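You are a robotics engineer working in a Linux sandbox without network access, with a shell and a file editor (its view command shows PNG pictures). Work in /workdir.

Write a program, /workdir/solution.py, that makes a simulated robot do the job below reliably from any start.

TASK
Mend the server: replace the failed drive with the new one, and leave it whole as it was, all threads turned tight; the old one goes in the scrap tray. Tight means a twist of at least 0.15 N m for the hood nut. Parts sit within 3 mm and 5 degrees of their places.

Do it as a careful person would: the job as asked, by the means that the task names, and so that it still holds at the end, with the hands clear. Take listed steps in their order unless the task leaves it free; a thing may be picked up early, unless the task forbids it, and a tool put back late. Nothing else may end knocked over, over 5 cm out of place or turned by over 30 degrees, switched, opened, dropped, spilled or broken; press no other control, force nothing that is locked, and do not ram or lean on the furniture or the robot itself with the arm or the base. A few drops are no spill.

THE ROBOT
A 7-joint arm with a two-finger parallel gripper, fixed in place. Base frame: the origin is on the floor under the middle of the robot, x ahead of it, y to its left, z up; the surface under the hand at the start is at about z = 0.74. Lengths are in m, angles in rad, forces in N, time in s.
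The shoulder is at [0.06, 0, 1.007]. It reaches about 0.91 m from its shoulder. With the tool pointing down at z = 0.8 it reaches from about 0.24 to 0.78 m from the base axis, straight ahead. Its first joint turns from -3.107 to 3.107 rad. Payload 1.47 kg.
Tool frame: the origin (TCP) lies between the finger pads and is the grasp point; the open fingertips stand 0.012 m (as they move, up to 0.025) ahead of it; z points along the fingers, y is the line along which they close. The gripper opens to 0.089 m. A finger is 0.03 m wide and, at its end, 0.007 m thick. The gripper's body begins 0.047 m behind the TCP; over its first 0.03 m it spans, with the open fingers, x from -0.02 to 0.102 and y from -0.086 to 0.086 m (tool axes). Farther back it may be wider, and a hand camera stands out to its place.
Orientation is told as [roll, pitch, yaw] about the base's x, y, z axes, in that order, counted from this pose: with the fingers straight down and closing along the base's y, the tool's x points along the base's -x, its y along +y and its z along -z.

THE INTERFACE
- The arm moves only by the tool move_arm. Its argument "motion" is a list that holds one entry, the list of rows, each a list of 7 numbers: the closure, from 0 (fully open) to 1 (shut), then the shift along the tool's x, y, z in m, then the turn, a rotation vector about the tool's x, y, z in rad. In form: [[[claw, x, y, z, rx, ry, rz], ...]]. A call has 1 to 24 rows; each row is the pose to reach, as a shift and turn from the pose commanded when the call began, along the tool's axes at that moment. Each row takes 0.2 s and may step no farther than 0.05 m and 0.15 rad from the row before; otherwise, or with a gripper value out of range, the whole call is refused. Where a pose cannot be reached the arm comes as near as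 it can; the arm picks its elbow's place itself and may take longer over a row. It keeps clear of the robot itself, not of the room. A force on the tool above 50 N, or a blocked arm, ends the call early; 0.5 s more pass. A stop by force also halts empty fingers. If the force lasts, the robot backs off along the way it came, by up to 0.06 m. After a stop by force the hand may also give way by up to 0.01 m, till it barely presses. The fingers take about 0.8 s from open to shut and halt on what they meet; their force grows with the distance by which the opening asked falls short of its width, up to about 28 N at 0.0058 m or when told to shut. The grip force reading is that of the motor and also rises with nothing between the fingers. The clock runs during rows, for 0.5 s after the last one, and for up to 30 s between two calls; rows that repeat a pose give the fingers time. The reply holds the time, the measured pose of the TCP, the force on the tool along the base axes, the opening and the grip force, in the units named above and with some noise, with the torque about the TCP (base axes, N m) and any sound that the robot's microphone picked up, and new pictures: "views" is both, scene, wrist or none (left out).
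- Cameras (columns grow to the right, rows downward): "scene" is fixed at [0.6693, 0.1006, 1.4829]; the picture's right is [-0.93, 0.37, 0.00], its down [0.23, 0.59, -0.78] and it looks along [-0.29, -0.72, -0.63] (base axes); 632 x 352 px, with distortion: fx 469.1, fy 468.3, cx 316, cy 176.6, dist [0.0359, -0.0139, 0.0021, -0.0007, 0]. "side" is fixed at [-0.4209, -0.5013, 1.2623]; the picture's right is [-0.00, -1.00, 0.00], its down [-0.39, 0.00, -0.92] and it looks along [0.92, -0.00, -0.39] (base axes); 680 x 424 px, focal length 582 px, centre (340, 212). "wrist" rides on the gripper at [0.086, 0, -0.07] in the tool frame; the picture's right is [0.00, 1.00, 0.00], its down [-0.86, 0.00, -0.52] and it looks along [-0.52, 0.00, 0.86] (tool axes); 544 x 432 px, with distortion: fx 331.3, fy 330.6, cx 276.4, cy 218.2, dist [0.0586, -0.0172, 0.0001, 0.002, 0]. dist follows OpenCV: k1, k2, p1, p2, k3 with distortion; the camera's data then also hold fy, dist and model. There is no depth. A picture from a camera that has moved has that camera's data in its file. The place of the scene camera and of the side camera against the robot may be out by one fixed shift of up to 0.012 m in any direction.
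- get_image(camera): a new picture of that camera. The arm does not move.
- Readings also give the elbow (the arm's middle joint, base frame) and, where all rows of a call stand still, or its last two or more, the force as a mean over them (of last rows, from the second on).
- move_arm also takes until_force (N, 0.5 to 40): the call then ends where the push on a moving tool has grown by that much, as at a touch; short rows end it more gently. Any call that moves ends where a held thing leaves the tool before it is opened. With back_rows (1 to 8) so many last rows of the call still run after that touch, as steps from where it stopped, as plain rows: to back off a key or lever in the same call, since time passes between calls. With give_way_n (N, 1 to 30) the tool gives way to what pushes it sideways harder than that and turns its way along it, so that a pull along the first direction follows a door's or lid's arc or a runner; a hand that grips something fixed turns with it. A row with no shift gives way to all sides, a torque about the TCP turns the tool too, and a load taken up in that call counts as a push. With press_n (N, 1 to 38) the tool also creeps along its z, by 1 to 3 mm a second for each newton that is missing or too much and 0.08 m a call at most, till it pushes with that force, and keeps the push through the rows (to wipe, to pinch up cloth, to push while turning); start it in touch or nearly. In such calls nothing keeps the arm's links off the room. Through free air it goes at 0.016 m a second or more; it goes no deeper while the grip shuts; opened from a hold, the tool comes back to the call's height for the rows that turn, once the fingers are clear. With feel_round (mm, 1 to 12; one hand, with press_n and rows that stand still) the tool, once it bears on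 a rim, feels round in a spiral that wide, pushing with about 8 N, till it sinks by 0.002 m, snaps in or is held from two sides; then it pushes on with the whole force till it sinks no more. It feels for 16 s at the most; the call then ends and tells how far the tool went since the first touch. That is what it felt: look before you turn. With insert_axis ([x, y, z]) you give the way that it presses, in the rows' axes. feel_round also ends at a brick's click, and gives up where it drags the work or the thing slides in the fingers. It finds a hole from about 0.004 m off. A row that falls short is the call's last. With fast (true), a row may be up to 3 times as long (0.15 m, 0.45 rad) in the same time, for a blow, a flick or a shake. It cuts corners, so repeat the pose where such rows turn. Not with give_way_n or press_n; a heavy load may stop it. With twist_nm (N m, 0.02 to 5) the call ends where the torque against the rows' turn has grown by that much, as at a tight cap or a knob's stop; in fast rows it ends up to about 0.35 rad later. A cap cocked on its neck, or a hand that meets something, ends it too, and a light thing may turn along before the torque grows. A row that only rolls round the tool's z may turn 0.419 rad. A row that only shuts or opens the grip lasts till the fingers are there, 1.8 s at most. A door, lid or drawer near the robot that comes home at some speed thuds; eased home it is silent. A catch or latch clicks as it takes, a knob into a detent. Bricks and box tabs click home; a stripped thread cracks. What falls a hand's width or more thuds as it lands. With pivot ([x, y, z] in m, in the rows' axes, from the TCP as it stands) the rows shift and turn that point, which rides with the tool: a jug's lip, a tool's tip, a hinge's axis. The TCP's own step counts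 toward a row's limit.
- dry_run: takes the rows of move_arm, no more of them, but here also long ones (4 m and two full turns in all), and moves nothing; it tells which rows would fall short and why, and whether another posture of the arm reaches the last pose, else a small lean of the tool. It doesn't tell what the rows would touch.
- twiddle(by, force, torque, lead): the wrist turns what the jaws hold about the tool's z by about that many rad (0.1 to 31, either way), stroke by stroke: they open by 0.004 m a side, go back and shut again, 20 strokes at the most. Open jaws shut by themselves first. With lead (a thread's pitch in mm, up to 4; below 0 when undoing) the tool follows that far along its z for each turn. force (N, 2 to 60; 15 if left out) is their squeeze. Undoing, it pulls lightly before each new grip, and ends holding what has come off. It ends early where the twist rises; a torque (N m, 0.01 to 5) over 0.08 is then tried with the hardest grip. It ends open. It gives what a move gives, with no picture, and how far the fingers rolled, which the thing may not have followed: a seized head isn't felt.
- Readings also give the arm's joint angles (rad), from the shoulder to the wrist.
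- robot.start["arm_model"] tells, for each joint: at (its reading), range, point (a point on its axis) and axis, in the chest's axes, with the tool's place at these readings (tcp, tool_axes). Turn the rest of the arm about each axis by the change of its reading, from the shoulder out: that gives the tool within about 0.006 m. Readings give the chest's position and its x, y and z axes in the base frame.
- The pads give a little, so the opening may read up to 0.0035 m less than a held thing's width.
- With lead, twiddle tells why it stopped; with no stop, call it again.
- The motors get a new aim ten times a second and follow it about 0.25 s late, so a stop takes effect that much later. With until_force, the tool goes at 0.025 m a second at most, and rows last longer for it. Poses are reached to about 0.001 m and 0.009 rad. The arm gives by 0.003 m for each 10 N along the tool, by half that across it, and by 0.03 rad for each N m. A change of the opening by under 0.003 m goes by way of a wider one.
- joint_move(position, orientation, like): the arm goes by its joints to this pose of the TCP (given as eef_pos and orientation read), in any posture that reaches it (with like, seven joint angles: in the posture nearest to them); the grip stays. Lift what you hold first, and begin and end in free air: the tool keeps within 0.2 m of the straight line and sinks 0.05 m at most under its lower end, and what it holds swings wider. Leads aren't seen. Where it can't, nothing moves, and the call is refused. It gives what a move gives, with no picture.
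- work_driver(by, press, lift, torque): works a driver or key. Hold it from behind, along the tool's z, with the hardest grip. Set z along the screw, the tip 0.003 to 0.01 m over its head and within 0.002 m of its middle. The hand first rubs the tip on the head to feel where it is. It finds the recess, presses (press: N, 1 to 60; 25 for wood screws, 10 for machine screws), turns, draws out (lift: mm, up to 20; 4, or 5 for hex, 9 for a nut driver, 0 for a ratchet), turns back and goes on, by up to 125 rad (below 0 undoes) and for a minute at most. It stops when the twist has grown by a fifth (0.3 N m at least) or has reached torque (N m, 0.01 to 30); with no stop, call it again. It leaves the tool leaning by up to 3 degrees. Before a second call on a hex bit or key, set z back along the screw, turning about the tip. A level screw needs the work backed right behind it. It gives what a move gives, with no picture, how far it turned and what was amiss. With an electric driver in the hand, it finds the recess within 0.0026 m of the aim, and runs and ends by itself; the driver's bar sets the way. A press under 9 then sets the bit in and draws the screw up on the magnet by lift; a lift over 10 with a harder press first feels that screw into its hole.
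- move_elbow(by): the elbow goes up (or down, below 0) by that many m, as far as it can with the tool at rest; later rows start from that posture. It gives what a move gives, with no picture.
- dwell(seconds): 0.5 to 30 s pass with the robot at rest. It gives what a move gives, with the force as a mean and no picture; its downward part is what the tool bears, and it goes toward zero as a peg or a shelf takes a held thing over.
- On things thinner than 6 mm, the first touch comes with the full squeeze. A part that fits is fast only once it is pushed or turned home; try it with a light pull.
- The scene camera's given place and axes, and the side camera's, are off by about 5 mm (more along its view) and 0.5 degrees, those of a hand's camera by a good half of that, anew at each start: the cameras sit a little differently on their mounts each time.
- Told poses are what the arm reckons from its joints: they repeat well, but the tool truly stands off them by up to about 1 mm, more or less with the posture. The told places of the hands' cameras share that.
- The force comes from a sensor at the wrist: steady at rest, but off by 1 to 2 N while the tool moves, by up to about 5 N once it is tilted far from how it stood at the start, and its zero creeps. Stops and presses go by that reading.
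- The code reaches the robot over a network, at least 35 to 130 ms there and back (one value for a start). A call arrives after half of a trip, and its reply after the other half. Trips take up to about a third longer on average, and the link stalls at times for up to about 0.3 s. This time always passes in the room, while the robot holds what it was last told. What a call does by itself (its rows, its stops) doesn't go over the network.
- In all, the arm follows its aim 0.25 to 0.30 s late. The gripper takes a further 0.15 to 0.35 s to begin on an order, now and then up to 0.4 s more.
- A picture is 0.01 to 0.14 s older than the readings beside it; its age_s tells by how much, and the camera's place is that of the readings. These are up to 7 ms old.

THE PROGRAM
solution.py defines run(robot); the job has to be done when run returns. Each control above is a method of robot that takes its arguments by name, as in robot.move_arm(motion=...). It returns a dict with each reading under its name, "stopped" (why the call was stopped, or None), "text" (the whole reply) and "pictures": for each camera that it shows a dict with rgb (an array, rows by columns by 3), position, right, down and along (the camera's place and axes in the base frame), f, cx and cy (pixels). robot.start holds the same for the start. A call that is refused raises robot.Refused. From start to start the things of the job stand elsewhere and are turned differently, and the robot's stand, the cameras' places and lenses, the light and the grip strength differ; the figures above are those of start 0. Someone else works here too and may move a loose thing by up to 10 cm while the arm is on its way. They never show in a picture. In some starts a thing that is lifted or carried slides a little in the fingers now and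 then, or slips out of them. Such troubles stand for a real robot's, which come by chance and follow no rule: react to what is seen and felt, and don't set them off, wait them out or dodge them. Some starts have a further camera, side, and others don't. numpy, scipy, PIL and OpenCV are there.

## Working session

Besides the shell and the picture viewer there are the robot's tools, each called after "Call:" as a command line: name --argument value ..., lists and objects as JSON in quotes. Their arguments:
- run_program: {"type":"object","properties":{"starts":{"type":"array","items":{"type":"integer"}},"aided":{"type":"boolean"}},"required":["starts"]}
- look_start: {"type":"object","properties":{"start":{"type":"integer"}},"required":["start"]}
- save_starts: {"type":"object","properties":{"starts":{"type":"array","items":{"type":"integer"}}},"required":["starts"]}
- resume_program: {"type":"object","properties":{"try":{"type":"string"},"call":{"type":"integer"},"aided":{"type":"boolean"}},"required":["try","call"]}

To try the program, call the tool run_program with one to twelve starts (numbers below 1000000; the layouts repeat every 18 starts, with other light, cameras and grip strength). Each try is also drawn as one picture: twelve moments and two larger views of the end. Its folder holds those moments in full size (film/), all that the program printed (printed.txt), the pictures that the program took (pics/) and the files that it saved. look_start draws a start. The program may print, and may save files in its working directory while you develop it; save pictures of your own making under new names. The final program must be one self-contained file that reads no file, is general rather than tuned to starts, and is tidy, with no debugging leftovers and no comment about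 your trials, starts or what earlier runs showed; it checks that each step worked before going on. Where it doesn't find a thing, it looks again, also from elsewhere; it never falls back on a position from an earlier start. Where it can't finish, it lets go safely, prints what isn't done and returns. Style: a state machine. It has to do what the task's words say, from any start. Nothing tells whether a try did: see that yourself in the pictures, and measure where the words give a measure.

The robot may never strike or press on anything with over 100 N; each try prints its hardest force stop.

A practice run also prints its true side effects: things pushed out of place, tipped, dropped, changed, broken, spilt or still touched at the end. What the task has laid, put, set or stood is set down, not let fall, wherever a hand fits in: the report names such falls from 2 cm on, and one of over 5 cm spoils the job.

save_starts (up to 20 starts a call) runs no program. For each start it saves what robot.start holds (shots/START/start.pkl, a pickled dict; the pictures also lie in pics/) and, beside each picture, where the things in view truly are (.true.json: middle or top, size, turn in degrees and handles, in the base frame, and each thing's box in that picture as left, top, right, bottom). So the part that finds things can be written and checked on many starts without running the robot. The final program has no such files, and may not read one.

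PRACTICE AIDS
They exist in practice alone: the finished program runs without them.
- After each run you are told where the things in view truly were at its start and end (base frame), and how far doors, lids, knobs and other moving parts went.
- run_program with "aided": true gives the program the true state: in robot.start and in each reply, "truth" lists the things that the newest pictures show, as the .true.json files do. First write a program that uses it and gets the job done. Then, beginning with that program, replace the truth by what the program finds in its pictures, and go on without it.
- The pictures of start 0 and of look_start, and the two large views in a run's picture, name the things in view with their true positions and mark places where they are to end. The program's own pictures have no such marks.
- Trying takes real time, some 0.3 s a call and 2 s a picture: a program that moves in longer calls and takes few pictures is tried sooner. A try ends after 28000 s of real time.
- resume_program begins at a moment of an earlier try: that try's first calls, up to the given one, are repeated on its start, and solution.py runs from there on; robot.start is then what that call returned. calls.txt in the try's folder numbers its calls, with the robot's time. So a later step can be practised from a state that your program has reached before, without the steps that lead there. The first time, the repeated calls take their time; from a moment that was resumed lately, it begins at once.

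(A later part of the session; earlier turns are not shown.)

```bash
cd /workdir && sed -n 420,800p src/b_job.py; echo ------; cat src/z_debug.py; echo -----; cat build.sh; echo ----; cat tmp/inject.py; echo ----; cat tmp/exp_drop.py; echo ---; cat ed.py; cat lg.sh; cat pic.py
```

```text
                   for turn in (0, 0.5, -0.5)]
        for place in places:
            self.arm.swing(self.camera.aimed_at(place, 0.38, azimuth(-place)))
            self.server = self.camera.look().locate(CLOSED_SERVER, Pose(place), 0.3)
            if self.server:
                return
        raise Setback("the server isn't to be seen")

    def calibrate(self):
        overview = self.camera.aimed_at((0, 0, 0), 0.3, FACING)
        sightings = []
        for stance in (overview, hand((0, -0.05, 0.11), 0), hand((STUD_X, 0, 0.09), FACING),
                       hand((0, -0.05, 0.11), math.pi)):
            self.travel(self.server @ stance)
            view = self.camera.look()
            pose = view.locate(CLOSED_SERVER, self.server, 0.03)
            if not pose:
                raise Setback("the hood isn't where it was seen")
            sightings.append((view, pose))
        self.server, miss = self.camera.calibrate(sightings, self.server)
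        if miss > 0.5:
            raise Setback("the views of the hood don't agree")
        self.places = {NUT: self.stud.raised(NUT_HEIGHT), HOOD: self.server,
                       TRAY: self.board @ at(0.27, 0, TRAY_HEIGHT),
                       NEW_DRIVE: self.board @ at(0.18, 0, DRIVE_LENGTH)}
        self.lost = {TRAY, NEW_DRIVE}

    def survey(self):
        self.find(NEW_DRIVE)
        self.find(TRAY)

    def unscrew_nut(self):
        self.spot = self.find_spot(self.board @ at(0.15, -0.11, 0), (0.035, 0.035))
        grip = self.reach_for(NUT, NUT_GRIPS)
        for _ in range(6):
            if "come off" in self.arm.twiddle(-1):
                break
            self.arm.go(hand((*self.places[NUT].p[:2], self.arm.pose.p[2]), self.arm.pose.yaw))
        else:
            raise Setback("the nut doesn't come off")
        self.places[NUT] = self.arm.pose @ grip.tool.inverse()
        self.take(NUT, grip)
        self.rise(0.01)

    def park_nut(self):
        turns = sorted(np.arange(-6, 6) * math.pi / 6, key=abs)
        self.set_down([at(*self.spot.raised(NUT_HEIGHT).p, self.held_pose().yaw + turn)
                       for turn in turns])

    def lift_hood(self):
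        self.spot = self.find_spot(self.board @ at(-0.22, -0.02, 0), (0.1, 0.07))
        self.take(HOOD, self.reach_for(HOOD, HOOD_GRIPS))
        self.rise(0.01)

    def park_hood(self):
        self.set_down([self.spot.raised(HOOD_HEIGHT)])

    def pull_old_drive(self):
        view = self.find_open_server()
        bays = [at(x, 0, TAB_LEVEL) for x in BAYS_X]
        failed = [bay for bay in bays if is_red(view, self.server @ bay)]
        if len(failed) != 1:
            raise Setback("no drive has the red tab of a failed one")
        self.bay = failed[0]
        drive = self.places[OLD_DRIVE] = self.server @ self.bay
        self.arm.open(0.055)
        self.travel((drive @ PULLING_GRIP.tool).raised(0.06))
        self.arm.ease_down(drive @ PULLING_GRIP.tool)
        self.take(OLD_DRIVE, PULLING_GRIP)
        self.arm.go(self.arm.aim.raised(0.01), 0.002)
        self.rise(0.01)

    def scrap_old_drive(self):
        self.see_held()
        place = self.find(TRAY)
        if (place.R.T @ place.p)[1] < 0:
            place = place @ at(0, 0, 0, math.pi)
        floor = place @ at(0, 0, TRAY_WALL - TRAY_HEIGHT)
        turn = hand((0, 0, 0), place.yaw + FACING, math.radians(48))

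        def above(height):
            return Pose(floor((0, 0.066, height)) - (turn @ self.held)(FOOT), turn.R)

        self.travel(above(0.06))
        self.see_held()
        self.arm.feel(above(0.02), 3, 0.005)
        self.arm.feel(above(-0.003), 3, 0.002)
        if self.held_pose()(FOOT)[2] - floor.p[2] > 0.02:
            raise Setback("the drive doesn't reach the tray's floor")
        self.let_go()
        self.arm.go(self.arm.aim.nudged((0, 0, -0.05, 0, 0, 0)).raised(0.05), 0.015)

    def fetch_new_drive(self):
        self.take(NEW_DRIVE, self.reach_for(NEW_DRIVE, [FITTING_GRIP]))
        self.rise(0.008)
        self.see_held()

    def insert_new_drive(self):
        catch = DRIVE_LENGTH - TAB_LEVEL + DECK_LEVEL
        self.travel((self.server @ self.bay @ self.held.inverse()).at_height(self.clear_height()))
        self.server = self.camera.look().locate(OPEN_SERVER, self.server, 0.11) or self.server
        target = self.server @ self.bay
        self.travel(target.raised(catch + 0.03) @ self.held.inverse())
        self.arm.ease_down(target.raised(catch + 0.002) @ self.held.inverse())
        self.arm.feel(target.raised(0.006) @ self.held.inverse(), 5)
        if self.held_pose().p[2] - target.p[2] > 0.025:
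            raise Setback("the drive doesn't go into its bay")
        self.arm.go(self.arm.aim.raised(-0.014), 0.001, until_force=12)
        self.let_go(0.008)

    def press_new_drive(self):
        tab = self.server @ self.bay
        self.rise()
        self.arm.open(0.0)
        press = tab @ hand((0, 0, fingertip(0)), FACING)
        self.travel(press.raised(0.03))
        self.arm.feel(press.raised(0.004))
        self.arm.go(press.raised(-0.008), 0.001, until_force=10)
        height = self.arm.pose.p[2] - press.p[2]
        self.rise()
        self.arm.open(0.03)
        view = self.find_open_server()
        if abs(height) > 0.004 or not is_green(view, self.server @ self.bay):
            raise Setback("the new drive isn't level with the others")

    def fetch_hood(self):
        self.take(HOOD, self.reach_for(HOOD, HOOD_GRIPS))
        self.rise(0.015)

    def fit_hood(self):
        self.travel(self.server.raised(0.06) @ self.held.inverse())
        self.see_held()
        self.seat(self.server, 0.017, 5)
        self.let_go()
        self.rise()
        self.places[HOOD] = self.server
        self.confirm(HOOD, 0.003)

    def fetch_nut(self):
        self.take(NUT, self.reach_for(NUT, NUT_GRIPS))
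        self.rise(0.015)

    def start_nut(self):
        self.travel(self.stud.raised(0.09) @ NUT_GRIPS[0].tool)
        self.see_held()
        self.tip = self.camera.look().locate(STUD, self.stud.raised(STUD_HEIGHT), 0.003)
        if not self.tip:
            raise Setback("the stud isn't to be seen")
        target = self.tip.raised(THREAD_LENGTH + NUT_HEIGHT - STUD_HEIGHT)
        self.seat(at(*target.p, self.held_pose().yaw), STUD_HEIGHT - THREAD_LENGTH, 4)

    def tighten_nut(self):
        tip, self.thing = self.tip, None
        for _ in range(6):
            if "torque asked" in self.arm.twiddle(1, torque=TIGHTENING_TORQUE):
                break
            self.arm.go(hand((*tip.p[:2], self.server.p[2] + 0.03), self.arm.pose.yaw))
        else:
            raise Setback("the nut doesn't come tight")
        self.arm.open(0.042)
        self.travel(self.stud.raised(0.07) @ NUT_GRIPS[0].tool)
        seated = tip.raised(NUT_HEIGHT - STUD_HEIGHT)
        pose = recognise([self.camera.look()], NUT, [seated], UP_AND_DOWN)
        if not pose or abs(pose.p[2] - seated.p[2]) > 0.002:
            raise Setback("the nut isn't down on the hood")


def run(robot):
    Job(robot).run()
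------


# ================= debug appendix (not in the final program)
import pickle as _pk, sys as _sys, traceback as _tb
_LOG = open('log.txt', 'w'); _REC = []
def _log(*a): print(*a, file=_LOG, flush=True)
def _vec(P): return np.round(np.r_[P.p * 1000, np.degrees(Rotation.from_matrix(P.R).as_euler('xyz'))], 1).tolist()
class _Rec:
    def __init__(s, r): s._r = r; s.start = r.start; s.Refused = r.Refused; s.n = 0; _REC.append(('start', {}, _strip(r.start)))
    def __getattr__(s, name):
        def call(**kw):
            res = getattr(s._r, name)(**kw); s.n += 1
            _REC.append((name, kw, _strip(res)))
            ex = [l for l in res['text'].split('\n') if l.startswith(('heard', 'stopped', 'fingers', 'strokes', 'felt', 'feel', 'short', 'row')) or 'short' in l or 'touch' in l]
            opts = {k: v for k, v in kw.items() if k not in ('motion', 'position', 'orientation', 'like', 'insert_axis')}
            if name == 'get_image': _log(s.n, 'PIC', res.get('eef_pos'))
            else: _log(s.n, name[:4], len(kw.get('motion', [[]])[0]), opts or '', res['t'], res['eef_pos'], res['orientation'], 'F', res.get('mean force', res['force']), 'w', res['opening'], 'J', np.round(res['joint angles'], 1)[[0, 1, 2, 6]].tolist(), '; '.join(ex)[:260].replace('the force on the tool changed by as much as was asked; the commanded pose now lies on the row\'s line, as far along as the tool got', 'FORCE'))
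            return res
        return call
def _strip(res):
    res = dict(res); res['pictures'] = {k: {a: b for a, b in v.items() if a != 'rgb'} for k, v in (res.get('pictures') or {}).items()}
    return res
def _wrap_states():
    for n in list(STEPS) + ['withdraw']:
        def w(f, n=n):
            def g(self):
                _log('==', n)
                try: return f(self)
                except Setback as e:
                    _log('!! SETBACK', n, e); raise
            return g
        setattr(Job, n, w(getattr(Job, n)))
_wrap_states()
_rec0 = recognise; _fit0 = fit; _FITS = []; _JOB = []
def fit(*a, **k):
    r = _fit0(*a, **k); _FITS.append(r); return r
def recognise(views, thing, *a, **k):
    _FITS.clear(); P = _rec0(views, thing, *a, **k); S = _JOB[0].server
    q = [f[1] for f in _FITS if f[0] is P]
    other = max([0] + [f[1] for f in _FITS if P is None or np.linalg.norm(f[0].p - P.p) > 0.002 or (thing.turn and np.linalg.norm(f[0].nudge_to(P)[3:]) > 0.1)])
    _log('   see', thing.name, 'NONE' if P is None else '%.2f %s' % (q[0], _vec(S.inverse() @ P if S else P)), 'other %.2f' % other)
    return P
_held0 = Job.see_held
def _held(self, *a):
    _FITS.clear(); P = _held0(self, *a)
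    _log('   held', self.thing.name, '%.2f' % max(f[1] for f in _FITS), _vec(self.server.inverse() @ P), 'slip', _vec(self.grip.tool @ self.held)); return P
Job.see_held = _held
_take0 = Job.take
def _take(self, thing, grip):
    _log('   take', thing.name, _vec(self.server.inverse() @ self.places[thing]), 'off', _vec(grip.tool @ self.arm.pose.inverse() @ self.places[thing])); _take0(self, thing, grip)
Job.take = _take
_cal0 = Camera.calibrate
def _cal(self, *a):
    r = _cal0(self, *a); _log('   mount', _vec(self.told.inverse() @ self.mount), 'server', _vec(r[0]), 'miss %.2f' % r[1]); return r
Camera.calibrate = _cal
def run(robot):
    job = Job(_Rec(robot)); _JOB.append(job)
    try: job.run()
    except Exception: _log(_tb.format_exc()); print(_tb.format_exc()[-1200:])
    finally: _pk.dump(_REC, open('rec.pkl', 'wb'))
-----
#!/bin/sh
cd /workdir
if [ "$1" = final ]; then cat src/a_vision.py src/b_job.py > solution.py; else cat src/a_vision.py src/b_job.py src/z_debug.py $1 > solution.py; fi
python -m py_compile solution.py && wc -l solution.py
----

# ---- injected drops: _PLAN maps a state name to the carried distance at which the fingers open
_PLAN = {}; _CUR = {'state': None, 'dist': 0.0}
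_move0 = Arm.move
def _move(self, poses, **o):
    job = _JOB[0]
    if not self.held_width: _CUR['dist'] = 0.0
    key = job.thing and (job.thing.name, 'back' if (job.thing in (NUT, HOOD) and job.bay) else 'out')
    if key in _PLAN and self.held_width and 'press_n' not in o:
        P = np.array([self.aim.p] + [p.p for p in poses]); d = _CUR['dist'] + np.cumsum(np.linalg.norm(np.diff(P, axis=0), axis=1))
        if d[-1] > _PLAN[key]:
            k = int(np.argmax(d > _PLAN[key])); _log('   INJECT', key, round(_PLAN.pop(key), 3), _vec(job.server.inverse() @ poses[k] @ job.held))
            c = 1 - (self.held_width + 0.007) / FULL_OPENING
            rows = [[c if i >= max(k - 1, 0) else self.claw, *self.aim.nudge_to(p).tolist()] for i, p in enumerate(poses[:k + 3])]
            self.robot.move_arm(motion=[rows]); 
            return self.note(self.robot.move_arm(motion=[[[1.0, 0, 0, 0, 0, 0, 0]] * 3]))
        _CUR['dist'] = d[-1]
    return _move0(self, poses, **o)
Arm.move = _move
def _truth(job, names):
    for t in _REC[-1][2].get('truth', []):
        if t['name'] in names:
            c = job.server.inverse()(t['centre'])
            if t['name'] == 'drive' and abs(c[1]) < 0.003 and abs(c[2] + 0.068) < 0.003: continue
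            _log('   TRUTH', t['name'], np.round(c * 1000).tolist(), 'yaw', round(t['yaw'] - math.degrees(job.server.yaw)), 'tilt', t.get('tilt'))
def _rng(robot): return np.random.default_rng(int(robot.start['pictures']['wrist']['rgb'].astype(np.int64).sum()))
_LEN = {'nut': .33, 'hood': .45, 'failed drive': .66, 'new drive': .42}
----
def run(robot):
    job = Job(_Rec(robot)); _JOB.append(job); rng = _rng(robot)
    for k in (('nut', 'out'), ('failed drive', 'out'), ('new drive', 'out'), ('hood', 'back')): _PLAN[k] = rng.uniform(0.05, _LEN[k[0]] * 0.85)
    try:
        for s in ('find_server', 'calibrate', 'survey'): getattr(job, s)()
        for states in (('unscrew_nut', 'park_nut'), ('lift_hood', 'park_hood'), ('pull_old_drive', 'scrap_old_drive'), ('fetch_new_drive', 'insert_new_drive'), ('fetch_hood', 'fit_hood')):
            for attempt in range(3):
                try:
                    for s in states: getattr(job, s)()
                    break
                except Setback as e:
                    if job.thing and not job.arm.held_width:
                        th = job.thing; job.note_loss(); p = job.places[th].p
                        _log('   DROPPED', th.name)
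                        for dx in (0, -0.06, 0.06):
                            job.look_at(at(*p[:2], job.board.p[2] + 0.06) .nudged((0, 0, 0, 0, 0, job.server.yaw)) @ at(dx, -abs(dx) / 2, 0), 0.3)
                            if dx == 0: _truth(job, {'nut': ['hood nut'], 'hood': ['server hood'], 'failed drive': ['failed drive'], 'new drive': ['drive']}[th.name])
                        if states[0] != 'lift_hood': break
    except Exception: _log(_tb.format_exc()); print(_tb.format_exc()[-1200:])
    finally: _pk.dump(_REC, open('rec.pkl', 'wb'))
---
"""tiny edit helper: from ed import *; A.sub(old,new); B.sub(...); save()"""
class F:
    def __init__(s,p): s.p=p; s.t=open(p).read()
    def sub(s,old,new):
        assert s.t.count(old)==1,(s.t.count(old),old); s.t=s.t.replace(old,new)
    def between(s,a,b,new):
        assert s.t.count(a)==1,(s.t.count(a),a); i=s.t.index(a); j=s.t.index(b,i+1) if b else len(s.t); s.t=s.t[:i]+new+s.t[j:]
A=F('/workdir/src/a_vision.py'); B=F('/workdir/src/b_job.py'); Z=F('/workdir/src/z_debug.py')
def save():
    for f in (A,B,Z): open(f.p,'w').write(f.t)
#!/bin/sh
# lg.sh run from to : compact log lines between call numbers
awk -v a=$2 -v b=$3 '/^[0-9]+ /{n=$1} n>=a && n<=b' runs/$1/log.txt | sed -e "s/{'until_force': \([0-9]*\)}/uf\1/; s/PIC None/PIC/; s/, /,/g; s/stopped in row/stop/" | cut -c1-${4:-190}
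"""python pic.py cols scale run:call run:call ... -> tmp/a.png (wrist pictures by log call number)"""
import sys,pickle,glob,cv2,numpy as np
def picfile(run,n):
    R=pickle.load(open(f'/workdir/runs/{run}/rec.pkl','rb'))
    k=sum('wrist' in x[2]['pictures'] for x in R[:n]); return sorted(glob.glob(f'/workdir/runs/{run}/pics/*_wrist.png'))[k]
def grid_(ims,cols,out='/workdir/tmp/a.png'):
    while len(ims)%cols: ims.append(0*ims[0])
    cv2.imwrite(out,np.vstack([np.hstack(ims[i:i+cols]) for i in range(0,len(ims),cols)]))
if __name__=='__main__':
    cols,sc=int(sys.argv[1]),float(sys.argv[2]); ims=[]
    for a in sys.argv[3:]:
        run,n=a.split(':'); run=run.replace('s','_start') if 'start' not in run else run
        im=cv2.imread(picfile(run,int(n))); im=(255*(im/255.)**0.75).astype(np.uint8)
        im=cv2.resize(im,None,fx=sc,fy=sc,interpolation=cv2.INTER_AREA if sc<1 else cv2.INTER_CUBIC); cv2.putText(im,a,(4,16),0,0.5,(0,255,255),1); ims.append(im)
    grid_(ims,cols)
```

```bash
cd /workdir && ls; ls runs 2>/dev/null | tail -30; ls dev tmp
```

```text
__pycache__
an1.py
build.sh
dev
ed.py
lg.sh
lib0.py
mont.py
pic.py
pics
runs
shots
solution.py
src
start0
tmp
vis0.py
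009_start10
009_start11
009_start12
009_start2
009_start3
009_start5
009_start6
009_start7
009_start8
009_start9
010_start5
011_start1
011_start2
011_start7
012_start1
012_start4
013_start100
013_start101
013_start102
013_start103
013_start104
013_start105
013_start106
013_start107
013_start108
013_start109
013_start110
013_start111
014_start13
014_start14
dev:
aided009.py
bundle.py
c2.py
common.py
h2.py
h3.py
hood1.py
r1.py
t1.py
t10.py
t11.py
t12.py
t13.py
t2.py
t3.py
t4.py
t5.py
t6.py
t7.py
t8.py
t9.py
u1.py
u2.py
u3.py
u4.py
v1.py
v2.py

tmp:
a.png
exp_acc.py
exp_drop.py
inject.py
log.txt
m.png
m1.png
m2.png
m3.png
mounts.pkl
scene0.png
scene1.png
side0.png
side1.png
src_v1
wrist0.png
wrist1.png
```

```bash
cd /workdir && ./build.sh && grep -n -A3 "DROPPED" runs/014_start13/log.txt | grep -E "DROPPED|PIC" | cut -c1-80; grep -n "TRUTH\|INJECT" runs/014_start1*/log.txt | cut -c1-200; for r in 13 14; do awk '/DROPPED/{f=3; print} /PIC/{if(f>0){print $1; f--}}' runs/014_start$r/log.txt | tr '\n' ' '; echo; done
```

```text
1145 solution.py
55:   DROPPED nut
57-36 PIC None
114:   DROPPED failed drive
116-78 PIC None
141:   DROPPED new drive
143-97 PIC None
168:   DROPPED hood
170-116 PIC None
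runs/014_start13/log.txt:50:   INJECT ('nut', 'out') 0.081 [95.9, -44.1, 56.1, 0.1, 0.1, -162.1]
runs/014_start13/log.txt:58:   TRUTH hood nut [118.0, -26.0, -132.0] yaw 155 tilt 180
runs/014_start13/log.txt:109:   INJECT ('failed drive', 'out') 0.268 [92.7, -45.9, 156.9, -0.1, 26.1, -30.0]
runs/014_start13/log.txt:117:   TRUTH failed drive [130.0, -179.0, -133.0] yaw 79 tilt 90
runs/014_start13/log.txt:136:   INJECT ('new drive', 'out') 0.17 [170.2, 38.9, 151.2, -0.1, 0.0, -0.1]
runs/014_start13/log.txt:144:   TRUTH drive [170.0, 39.0, -79.0] yaw 0 tilt 0
runs/014_start13/log.txt:163:   INJECT ('hood', 'back') 0.147 [-220.5, -19.8, 47.6, -0.0, 0.0, 0.1]
runs/014_start13/log.txt:171:   TRUTH server hood [-222.0, -16.0, -110.0] yaw 1 tilt 0
runs/014_start14/log.txt:52:   INJECT ('nut', 'out') 0.073 [88.7, -35.9, 55.9, 0.4, 0.0, 133.7]
runs/014_start14/log.txt:62:   TRUTH hood nut [202.0, -60.0, -129.0] yaw 126 tilt 90
runs/014_start14/log.txt:109:   INJECT ('failed drive', 'out') 0.133 [-1.6, -0.2, 130.0, -0.3, 0.0, -0.0]
runs/014_start14/log.txt:117:   TRUTH failed drive [-2.0, 0.0, -67.0] yaw 0 tilt 0
runs/014_start14/log.txt:140:   INJECT ('new drive', 'out') 0.353 [-2.0, 0.0, 159.1, 0.0, 0.0, 0.0]
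runs/014_start14/log.txt:148:   TRUTH drive [-39.0, 5.0, 3.0] yaw 115 tilt 90
runs/014_start14/log.txt:167:   INJECT ('hood', 'back') 0.144 [-220.1, -19.3, 47.6, -0.0, -0.1, -0.1]
runs/014_start14/log.txt:177:   TRUTH server hood [-219.0, -20.0, -111.0] yaw -2 tilt 0
   DROPPED nut 36 38 40    DROPPED failed drive 78 80 82    DROPPED new drive 97 99 101    DROPPED hood 116 120 122 
   DROPPED nut 40 42 44    DROPPED failed drive 80 82 84    DROPPED new drive 101 103 105    DROPPED hood 122 124 126 
```

Call:
run_program --starts '[15,16,17,18]' --aided true

```text
start 15: the program ran to its end; ended at 428 s after 160 calls; force stops 0; side effects: none; picture: runs/015_start15/film.png
truly, at the start (base frame, m): server hood middle [0.477, -0.406, 0.879], turned -135.0 degrees; drive middle [0.385, -0.554, 0.81], turned -135.0 degrees; hood nut middle [0.434, -0.448, 0.899], turned -135.0 degrees; scrap tray top [0.222, -0.561, 0.752], turned -45.0 degrees
truly, at the end (base frame, m): server hood middle [0.619, -0.238, 0.779], turned -136.0 degrees; drive middle [0.519, -0.364, 0.822], turned -135.0 degrees; drive middle [0.499, -0.384, 0.822], turned -135.0 degrees; drive middle [0.478, -0.405, 0.822], turned -135.0 degrees; drive middle [0.458, -0.425, 0.822], turned -135.0 degrees; hood nut middle [0.292, -0.434, 0.757], turned -106.0 degrees; failed drive middle [0.227, -0.566, 0.76], turned 151.0 degrees; scrap tray top [0.222, -0.562, 0.752], turned -45.0 degrees; server middle [0.477, -0.406, 0.825], turned -135.0 degrees
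Trying to fetch the hood: nothing of the right width is in the fingers
Trying to fetch the hood: the hood isn't to be seen
Trying to fetch the hood: the hood isn't where it should be
Trying to fetch the hood: the hood isn't to be seen
Trying to fetch the hood: the hood isn't to be seen
Not done: fetch the hood; put the hood back on; fetch the nut; set it on the stud; turn it tight

start 16: the program ran to its end; ended at 324 s after 104 calls; force stops 0; side effects: none; picture: runs/015_start16/film.png
truly, at the start (base frame, m): server hood middle [0.406, -0.335, 0.879], turned -135.0 degrees; drive middle [0.314, -0.484, 0.81], turned -135.0 degrees; hood nut middle [0.363, -0.378, 0.899], turned -135.0 degrees; scrap tray top [0.151, -0.491, 0.752], turned -45.0 degrees; scrap tray middle [0.151, -0.491, 0.762], turned -45.0 degrees; server middle [0.406, -0.335, 0.825], turned -135.0 degrees
truly, at the end (base frame, m): server hood middle [0.547, -0.166, 0.779], turned -135.0 degrees; drive middle [0.448, -0.293, 0.822], turned -135.0 degrees; drive middle [0.428, -0.313, 0.822], turned -135.0 degrees; drive middle [0.314, -0.484, 0.81], turned -135.0 degrees; drive middle [0.387, -0.354, 0.822], turned -135.0 degrees; hood nut middle [0.222, -0.364, 0.757], turned -137.0 degrees; failed drive middle [0.155, -0.494, 0.76], turned 139.0 degrees; scrap tray top [0.151, -0.491, 0.752], turned -45.0 degrees; scrap tray middle [0.151, -0.491, 0.762], turned -45.0 degrees; server middle [0.406, -0.335, 0.825], turned -135.0 degrees; brown work board middle [0.392, -0.321, 0.761], turned -135.0 degrees
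Trying to fetch the new drive: it found no way there; nothing moved
Trying to fetch the new drive: it found no way there; nothing moved
Trying to fetch the new drive: it found no way there; nothing moved
Trying to fetch the new drive: it found no way there; nothing moved
Trying to fetch the new drive: it found no way there; nothing moved
Not done: fetch the new drive; put it in the empty bay; press it home; fetch the hood; put the hood back on; fetch the nut; set it on the stud; turn it tight

start 17: the program ran to its end; ended at 433 s after 158 calls; force stops 0; side effects: none; picture: runs/015_start17/film.png
truly, at the start (base frame, m): server hood middle [0.335, -0.406, 0.879], turned -135.0 degrees; drive middle [0.243, -0.554, 0.81], turned -135.0 degrees; hood nut middle [0.293, -0.448, 0.899], turned -135.0 degrees; scrap tray top [0.08, -0.561, 0.752], turned -45.0 degrees; server middle [0.335, -0.406, 0.825], turned -135.0 degrees; brown work board middle [0.321, -0.392, 0.761], turned -135.0 degrees
truly, at the end (base frame, m): server hood middle [0.478, -0.238, 0.779], turned -135.0 degrees; drive middle [0.378, -0.364, 0.822], turned -135.0 degrees; drive middle [0.357, -0.384, 0.822], turned -135.0 degrees; drive middle [0.337, -0.405, 0.822], turned -135.0 degrees; drive middle [0.316, -0.425, 0.822], turned -135.0 degrees; hood nut middle [0.151, -0.434, 0.757], turned -147.0 degrees; failed drive middle [0.084, -0.565, 0.76], turned 146.0 degrees; scrap tray top [0.081, -0.561, 0.752], turned -45.0 degrees; server middle [0.335, -0.406, 0.825], turned -135.0 degrees
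Trying to fetch the hood: nothing of the right width is in the fingers
Trying to fetch the hood: the hood isn't to be seen
Trying to fetch the hood: the hood isn't to be seen
Trying to fetch the hood: the hood isn't where it should be
Trying to fetch the hood: the hood isn't to be seen
Not done: fetch the hood; put the hood back on; fetch the nut; set it on the stud; turn it tight

start 18: the program ran to its end; ended at 457 s after 183 calls; force stops 0; side effects: none; picture: runs/015_start18/film.png
truly, at the start (base frame, m): server hood middle [0.406, -0.477, 0.879], turned -135.0 degrees; drive middle [0.314, -0.625, 0.81], turned -135.0 degrees; hood nut middle [0.363, -0.519, 0.899], turned -135.0 degrees; scrap tray top [0.257, -0.699, 0.752], turned 144.0 degrees
truly, at the end (base frame, m): server hood middle [0.406, -0.477, 0.879], turned -135.0 degrees; drive middle [0.407, -0.475, 0.822], turned -135.0 degrees; hood nut middle [0.311, -0.527, 0.761], turned -125.0 degrees; failed drive middle [0.261, -0.703, 0.76], turned 146.0 degrees; scrap tray top [0.257, -0.699, 0.752], turned 144.0 degrees
Trying to set it on the stud: nothing of the right width is in the fingers
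Trying to fetch the nut: the nut isn't to be seen
Trying to fetch the nut: the nut isn't to be seen
Trying to fetch the nut: the nut isn't to be seen
Trying to fetch the nut: the nut isn't to be seen
Trying to fetch the nut: the nut isn't to be seen
Not done: fetch the nut; set it on the stud; turn it tight
```

```bash
cd /workdir && grep -n "==\|!!\|see \|held \|take " runs/015_start15/log.txt | cut -c1-170; echo; grep -n -B12 -A3 "SETBACK" runs/015_start15/log.txt | sed -n 1,20p | cut -c1-200
```

```text
1:== find_server
2:   see server 1.00 [480.5, -400.4, 901.3, 0.0, -0.0, -134.8] other 1.00
3:   see server 0.87 [446.1, -409.3, 889.4, -0.0, -0.0, -135.8] other 0.84
6:   see server 1.00 [472.1, -406.8, 886.2, 0.0, -0.0, -134.9] other 1.00
7:== calibrate
10:   see server 1.00 [-0.1, -0.6, -0.6, 0.0, -0.0, 0.0] other 1.00
13:   see server 0.95 [0.6, 5.8, 0.8, 0.0, 0.0, 0.1] other 0.95
16:   see server 0.99 [-0.1, -2.4, 0.6, -0.1, -0.1, 0.1] other 0.99
19:   see server 0.98 [-8.7, -1.0, 0.7, -0.0, 0.0, 0.0] other 0.98
21:== survey
24:   see new drive 0.97 [169.6, 40.3, -18.0, 0.0, 0.0, -0.1] other 0.81
27:   see scrap tray 1.00 [289.8, -69.1, -114.0, 0.0, 0.0, 0.0] other 0.63
28:== unscrew_nut
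34:   see nut 0.88 [60.0, 0.1, 18.0, 0.0, 0.0, 0.0] other 0.21
40:   see nut 0.81 [59.7, 0.0, 18.0, 0.0, 0.0, -0.0] other 0.20
46:   take nut [60.0, 0.3, 29.7, -0.0, -0.2, -150.6] off [0.0, 0.0, 0.0, 0.0, 0.0, 0.0]
49:== park_nut
53:   held nut 0.80 [150.3, -109.8, -74.4, 0.1, 0.1, -150.6] slip [-0.0, -0.1, -0.2, -0.0, 0.0, -0.0]
58:   held nut 0.74 [150.3, -110.0, -123.9, 0.1, 0.1, -150.6] slip [-0.0, -0.1, -0.1, -0.0, 0.0, -0.0]
62:   see nut 0.95 [150.3, -110.2, -124.0, 0.0, 0.0, -150.6] other 0.29
63:== lift_hood
69:   see hood 0.94 [-0.1, -0.3, 0.6, -0.0, -0.0, -0.0] other 0.72
75:   see hood 0.73 [-0.1, -0.0, 0.4, -0.1, -0.0, 0.0] other 0.59
76:   take hood [-0.1, -0.2, 0.4, 0.0, -0.0, 0.1] off [0.1, -0.0, 0.1, 0.0, -0.0, 0.1]
79:== park_hood
83:   held hood 0.85 [-219.8, -19.8, -56.3, -0.0, 0.6, -0.2] slip [0.1, -0.1, -6.3, -0.0, 0.6, -0.2]
88:   held hood 0.96 [-219.7, -19.7, -99.5, 0.0, -0.1, -0.1] slip [0.1, -0.2, -6.4, -0.1, 0.5, -0.2]
92:   see hood 1.00 [-219.7, -19.4, -99.2, -0.0, -0.0, -0.2] other 0.73
93:== pull_old_drive
96:   see open server 0.97 [-0.2, 0.1, 0.0, 0.0, 0.0, 0.0] other 0.15
102:   take failed drive [-2.0, 0.0, -6.0, 0.0, 0.0, 0.0] off [-0.5, -0.2, 0.1, 0.2, 0.0, -0.1]
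106:== scrap_old_drive
108:   held failed drive 1.00 [-2.1, -0.4, 159.5, 0.1, 0.1, 0.0] slip [-0.0, 0.0, 0.7, 0.3, 0.1, -0.1]
112:   held failed drive 1.00 [289.2, -124.4, -52.5, 0.6, 78.2, -90.0] slip [-0.1, 0.0, 0.6, 0.3, 0.1, -0.1]
121:== fetch_new_drive
127:   see new drive 0.91 [170.0, 40.4, -18.0, 0.0, 0.0, -0.1] other 0.58
133:   see new drive 0.93 [170.3, 40.4, -18.0, 0.0, 0.0, 0.0] other 0.39
134:   take new drive [170.2, 39.9, -19.1, -0.0, 0.0, -0.2] off [0.3, -0.5, -1.0, -0.0, 0.1, -0.0]
138:   held new drive 0.74 [170.4, 40.1, 160.0, -0.0, -0.3, -0.1] slip [0.0, -0.2, -0.3, -0.0, -0.2, 0.0]
139:== insert_new_drive
142:   see open server 0.73 [0.0, -0.0, 0.0, 0.0, 0.0, 0.1] other 0.31
151:== press_new_drive
162:   see open server 0.95 [0.1, 0.1, 0.0, 0.0, 0.0, 0.0] other 0.15
163:== fetch_hood
168:   see hood 1.00 [-219.9, -19.1, -99.6, -0.0, -0.0, -0.3] other 0.69
174:   see hood 0.97 [-219.9, -19.1, -99.6, -0.0, -0.0, -0.3] other 0.68
175:   take hood [-219.9, -19.1, -99.6, -0.0, -0.0, -0.3] off [-0.1, -0.4, -0.7, 0.1, 0.2, 0.1]
177:129 move 13  386.6 [0.6216, -0.2356, 0.9318] [-0.002, 0.002, 0.777] F [0.0, 0.0, 1.1] w 0.0 J [-0.6, 0.5, 0.2, 2.0] stopped in row 10: the held thing left the tool; t
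178:!! SETBACK fetch_hood nothing of the right width is in the fingers
180:== fetch_hood
184:   see hood NONE other 0.78
187:   see hood NONE other 0.84
190:   see hood NONE other 0.63
191:!! SETBACK fetch_hood the hood isn't to be seen
192:== fetch_hood
195:   see hood NONE other 0.77
198:   see hood NONE other 0.83
201:   see hood 0.60 [-76.4, -220.5, 13.8, 0.2, 0.0, -0.2] other 0.67
205:   see hood NONE other 0.64
206:!! SETBACK fetch_hood the hood isn't where it should be
207:== fetch_hood
210:   see hood NONE other 0.60
213:   see hood NONE other 0.62
216:   see hood NONE other 0.62
217:!! SETBACK fetch_hood the hood isn't to be seen
218:== fetch_hood
221:   see hood NONE other 0.59
224:   see hood NONE other 0.63
227:   see hood NONE other 0.63
228:!! SETBACK fetch_hood the hood isn't to be seen
229:== withdraw

166-121 move 3  376.2 [0.6218, -0.2344, 0.8874] [0.002, 0.003, 0.777] F [0.0, 0.2, 0.2] w 0.0293 J [-0.6, 0.6, 0.2, 2.1] 
167-122 PIC None
168-   see hood 1.00 [-219.9, -19.1, -99.6, -0.0, -0.0, -0.3] other 0.69
169-123 move 2  377.5 [0.6222, -0.2343, 0.8774] [0.002, 0.001, 0.777] F [0.1, 0.4, -0.2] w 0.0293 J [-0.6, 0.6, 0.2, 2.1] 
170-124 move 12 {'until_force': 4} 380.5 [0.6218, -0.2346, 0.8246] [0.002, 0.003, 0.777] F [-0.2, 0.3, -0.1] w 0.0293 J [-0.6, 0.6, 0.2, 2.1] 
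171-125 move 2 {'until_force': 4} 381.5 [0.622, -0.2346, 0.8197] [0.002, 0.003, 0.777] F [0.1, 0.3, 0.0] w 0.0293 J [-0.6, 0.6, 0.2, 2.1] 
172-126 move 2 {'until_force': 4} 382.5 [0.6221, -0.2347, 0.8177] [0.002, 0.003, 0.777] F [0.1, 0.2, 0.0] w 0.0293 J [-0.6, 0.6, 0.2, 2.1] 
173-127 PIC None
174-   see hood 0.97 [-219.9, -19.1, -99.6, -0.0, -0.0, -0.3] other 0.68
175-   take hood [-219.9, -19.1, -99.6, -0.0, -0.0, -0.3] off [-0.1, -0.4, -0.7, 0.1, 0.2, 0.1]
176-128 move 2  384.2 [0.6219, -0.2345, 0.8167] [0.0, 0.002, 0.779] F [-0.07, 0.53, 0.3] w 0.0141 J [-0.6, 0.6, 0.2, 2.1] 
177-129 move 13  386.6 [0.6216, -0.2356, 0.9318] [-0.002, 0.002, 0.777] F [0.0, 0.0, 1.1] w 0.0 J [-0.6, 0.5, 0.2, 2.0] stopped in row 10: the held thing left the tool; the commanded pose is now the m
178:!! SETBACK fetch_hood nothing of the right width is in the fingers
179-130 move 2  388.2 [0.6217, -0.2354, 0.931] [-0.002, 0.002, 0.777] F [0.0, 0.27, -0.07] w 0.0288 J [-0.6, 0.5, 0.2, 2.0] 
180-== fetch_hood
181-131 move 3  389.4 [0.6217, -0.2354, 0.9541] [-0.002, 0.002, 0.777] F [-0.2, 0.3, -0.1] w 0.0288 J [-0.6, 0.5, 0.2, 2.0] 
182-132 move 15  393.1 [0.5696, -0.1894, 1.1067] [0.0, 0.448, 2.351] F [-0.2, 0.1, -0.2] w 0.0288 J [-0.6, -0.1, 0.3, 0.6] 
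183-133 PIC None
184-   see hood NONE other 0.78
185-134 move 5  395.2 [0.6026, -0.0791, 1.1681] [0.0, 0.45, 2.356] F [-0.2, 0.3, -0.2] w 0.0288 J [-0.5, -0.0, 0.4, 0.8] 
```

```bash
cd /workdir && ./lg.sh 015_start16 84 104 220; grep -n -B8 -A3 "SETBACK" runs/015_start17/log.txt | sed -n 1,14p | cut -c1-200; grep -n -B8 -A3 "SETBACK" runs/015_start18/log.txt | sed -n 1,14p | cut -c1-200
```

```text
84 move 5 uf3 305.6 [0.1071,-0.4451,0.7915] [0.003,0.841,2.353] F [-0.3,-0.1,-1.8] w 0.04 J [0.1,-0.9,-1.9,-1.3] stop 3: FORCE
85 move 2  306.9 [0.1071,-0.4451,0.7914] [-0.003,0.838,2.348] F [-0.42,-0.01,-0.29] w 0.0543 J [0.1,-0.9,-1.9,-1.3] 
86 move 8  309.1 [0.0812,-0.4182,0.875] [-0.003,0.838,2.348] F [-0.3,0.0,0.1] w 0.0543 J [-0.4,-0.8,-1.5,-1.2] 
== fetch_new_drive
87 move 6  310.9 [0.0808,-0.4188,0.9555] [-0.003,0.838,2.348] F [-0.4,0.1,0.1] w 0.0543 J [-0.7,-0.8,-1.1,-1.0] 
88 move 2  312.3 [0.0817,-0.419,0.9555] [-0.003,0.838,2.348] F [-0.35,0.01,0.17] w 0.0244 J [-0.7,-0.8,-1.1,-1.0] 
89 move 3  313.5 [0.0809,-0.4189,1.005] [-0.002,0.838,2.348] F [-0.5,-0.1,0.2] w 0.0244 J [-0.8,-0.8,-1.0,-0.9] 
== fetch_new_drive
90 move 2  314.5 [0.0811,-0.4188,1.0047] [-0.003,0.838,2.348] F [-0.47,0.03,0.22] w 0.0244 J [-0.8,-0.8,-1.0,-0.9] 
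91 move 2  315.5 [0.0811,-0.4188,1.0047] [-0.003,0.838,2.348] F [-0.49,0.04,0.27] w 0.0244 J [-0.8,-0.8,-1.0,-0.9] 
== fetch_new_drive
92 move 2  316.5 [0.0811,-0.4188,1.0047] [-0.003,0.838,2.348] F [-0.5,0.04,0.26] w 0.0244 J [-0.8,-0.8,-1.0,-0.9] 
93 move 2  317.4 [0.0811,-0.4188,1.0047] [-0.003,0.838,2.348] F [-0.5,0.0,0.3] w 0.0244 J [-0.8,-0.8,-1.0,-0.9] 
== fetch_new_drive
94 move 2  318.5 [0.081,-0.4188,1.0047] [-0.003,0.838,2.348] F [-0.48,0.05,0.2] w 0.0244 J [-0.8,-0.8,-1.0,-0.9] 
95 move 2  319.4 [0.081,-0.4188,1.0047] [-0.003,0.838,2.348] F [-0.5,0.0,0.2] w 0.0244 J [-0.8,-0.8,-1.0,-0.9] 
== fetch_new_drive
96 move 2  320.4 [0.0811,-0.4188,1.0047] [-0.003,0.838,2.348] F [-0.5,0.01,0.18] w 0.0244 J [-0.8,-0.8,-1.0,-0.9] 
97 move 2  321.4 [0.0811,-0.4188,1.0047] [-0.003,0.838,2.348] F [-0.4,0.0,0.2] w 0.0244 J [-0.8,-0.8,-1.0,-0.9] 
== withdraw
98 move 2  322.8 [0.0811,-0.4187,1.0059] [-0.003,0.838,2.348] F [-0.46,0.07,0.11] w 0.0395 J [-0.8,-0.8,-1.0,-0.9] 
99 move 2  323.8 [0.0815,-0.4188,1.0406] [-0.002,0.838,2.348] F [-0.7,0.0,0.5] w 0.0395 J [-0.8,-0.9,-0.9,-0.9] 
172-126 move 12 {'until_force': 4} 387.0 [0.4808, -0.2344, 0.8255] [-0.002, 0.002, 0.789] F [0.6, 0.2, -0.2] w 0.0288 J [-0.8, 0.3, 0.3, 1.9] 
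173-127 move 3 {'until_force': 4} 388.3 [0.4802, -0.235, 0.8201] [-0.002, 0.002, 0.789] F [0.5, 0.0, 0.1] w 0.0288 J [-0.8, 0.3, 0.3, 1.9] 
174-128 move 2 {'until_force': 4} 389.4 [0.4802, -0.2348, 0.817] [-0.002, 0.002, 0.789] F [0.8, 0.2, -0.2] w 0.0288 J [-0.8, 0.3, 0.3, 1.9] 
175-129 PIC None
176-   see hood 0.97 [-219.5, -19.3, -100.0, 0.0, -0.0, 0.0] other 0.68
177-   take hood [-219.5, -19.3, -100.0, 0.0, -0.0, -0.0] off [-0.2, -0.5, 0.1, -0.1, 0.1, -0.3]
178-130 move 2  391.4 [0.4801, -0.2348, 0.8172] [-0.002, 0.002, 0.78] F [0.13, 0.58, 0.41] w 0.014 J [-0.8, 0.3, 0.3, 1.9] 
179-131 move 13  393.5 [0.4807, -0.2352, 0.9074] [-0.005, 0.0, 0.78] F [0.7, 0.0, 0.2] w 0.0 J [-0.8, 0.1, 0.3, 1.9] stopped in row 8: the held thing left the tool; the commanded pose is now the measu
180:!! SETBACK fetch_hood nothing of the right width is in the fingers
181-132 move 2  395.2 [0.4799, -0.2348, 0.9056] [-0.002, 0.002, 0.78] F [0.46, 0.05, -0.26] w 0.0288 J [-0.8, 0.1, 0.3, 1.9] 
182-== fetch_hood
183-133 move 4  396.7 [0.4802, -0.2345, 0.954] [-0.002, 0.002, 0.78] F [0.7, 0.2, -0.1] w 0.0288 J [-0.8, 0.1, 0.2, 1.9] 
--
185-135 PIC None
200-146 move 2 {'until_force': 4} 412.0 [0.2212, -0.5054, 0.7749] [0.004, 0.0, -0.426] F [-0.8, 0.1, -0.1] w 0.0395 J [-1.1, 0.5, -0.1, 2.2] 
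201-147 PIC None
202-   see nut 0.91 [150.0, -110.1, -124.0, 0.0, 0.0, 170.3] other 0.15
203-   take nut [150.2, -110.7, -123.4, -0.0, 0.0, 170.4] off [0.1, 0.4, 0.5, -0.1, 0.2, 0.0]
204-148 move 2  413.9 [0.2212, -0.5054, 0.775] [0.004, 0.0, -0.426] F [-0.58, 0.15, -0.12] w 0.0253 J [-1.1, 0.5, -0.1, 2.2] 
205-149 move 13  417.1 [0.2216, -0.5054, 0.9549] [0.004, 0.0, -0.426] F [-0.5, 0.4, -0.3] w 0.0253 J [-1.1, 0.2, -0.2, 2.3] 
206-== start_nut
207-150 move 21  420.8 [0.3175, -0.5139, 0.9775] [0.004, 0.002, 1.464] F [-0.4, 0.5, -0.3] w 0.0 J [-1.2, 0.4, 0.1, 0.6] heard: thud; stopped in row 15: the held thing left the tool; the commanded pos
208:!! SETBACK start_nut nothing of the right width is in the fingers
209-151 move 2  422.6 [0.3171, -0.5141, 0.9774] [0.004, 0.004, 1.464] F [-0.6, 0.61, -0.38] w 0.04 J [-1.2, 0.4, 0.1, 0.6] 
210-== fetch_nut
211-152 move 11  425.4 [0.2686, -0.4654, 1.1726] [0.0, 0.447, 2.359] F [-1.2, 0.2, -0.3] w 0.04 J [-1.2, -0.2, -0.0, -0.5] 
212-153 PIC None
213-   see nut NONE other 0.40
```

```bash
cd /workdir && python pic.py 3 0.9 014s13:36 014s13:78 014s13:80 014s14:40 014s14:101 015s18:153
```

```text
(no output)
```

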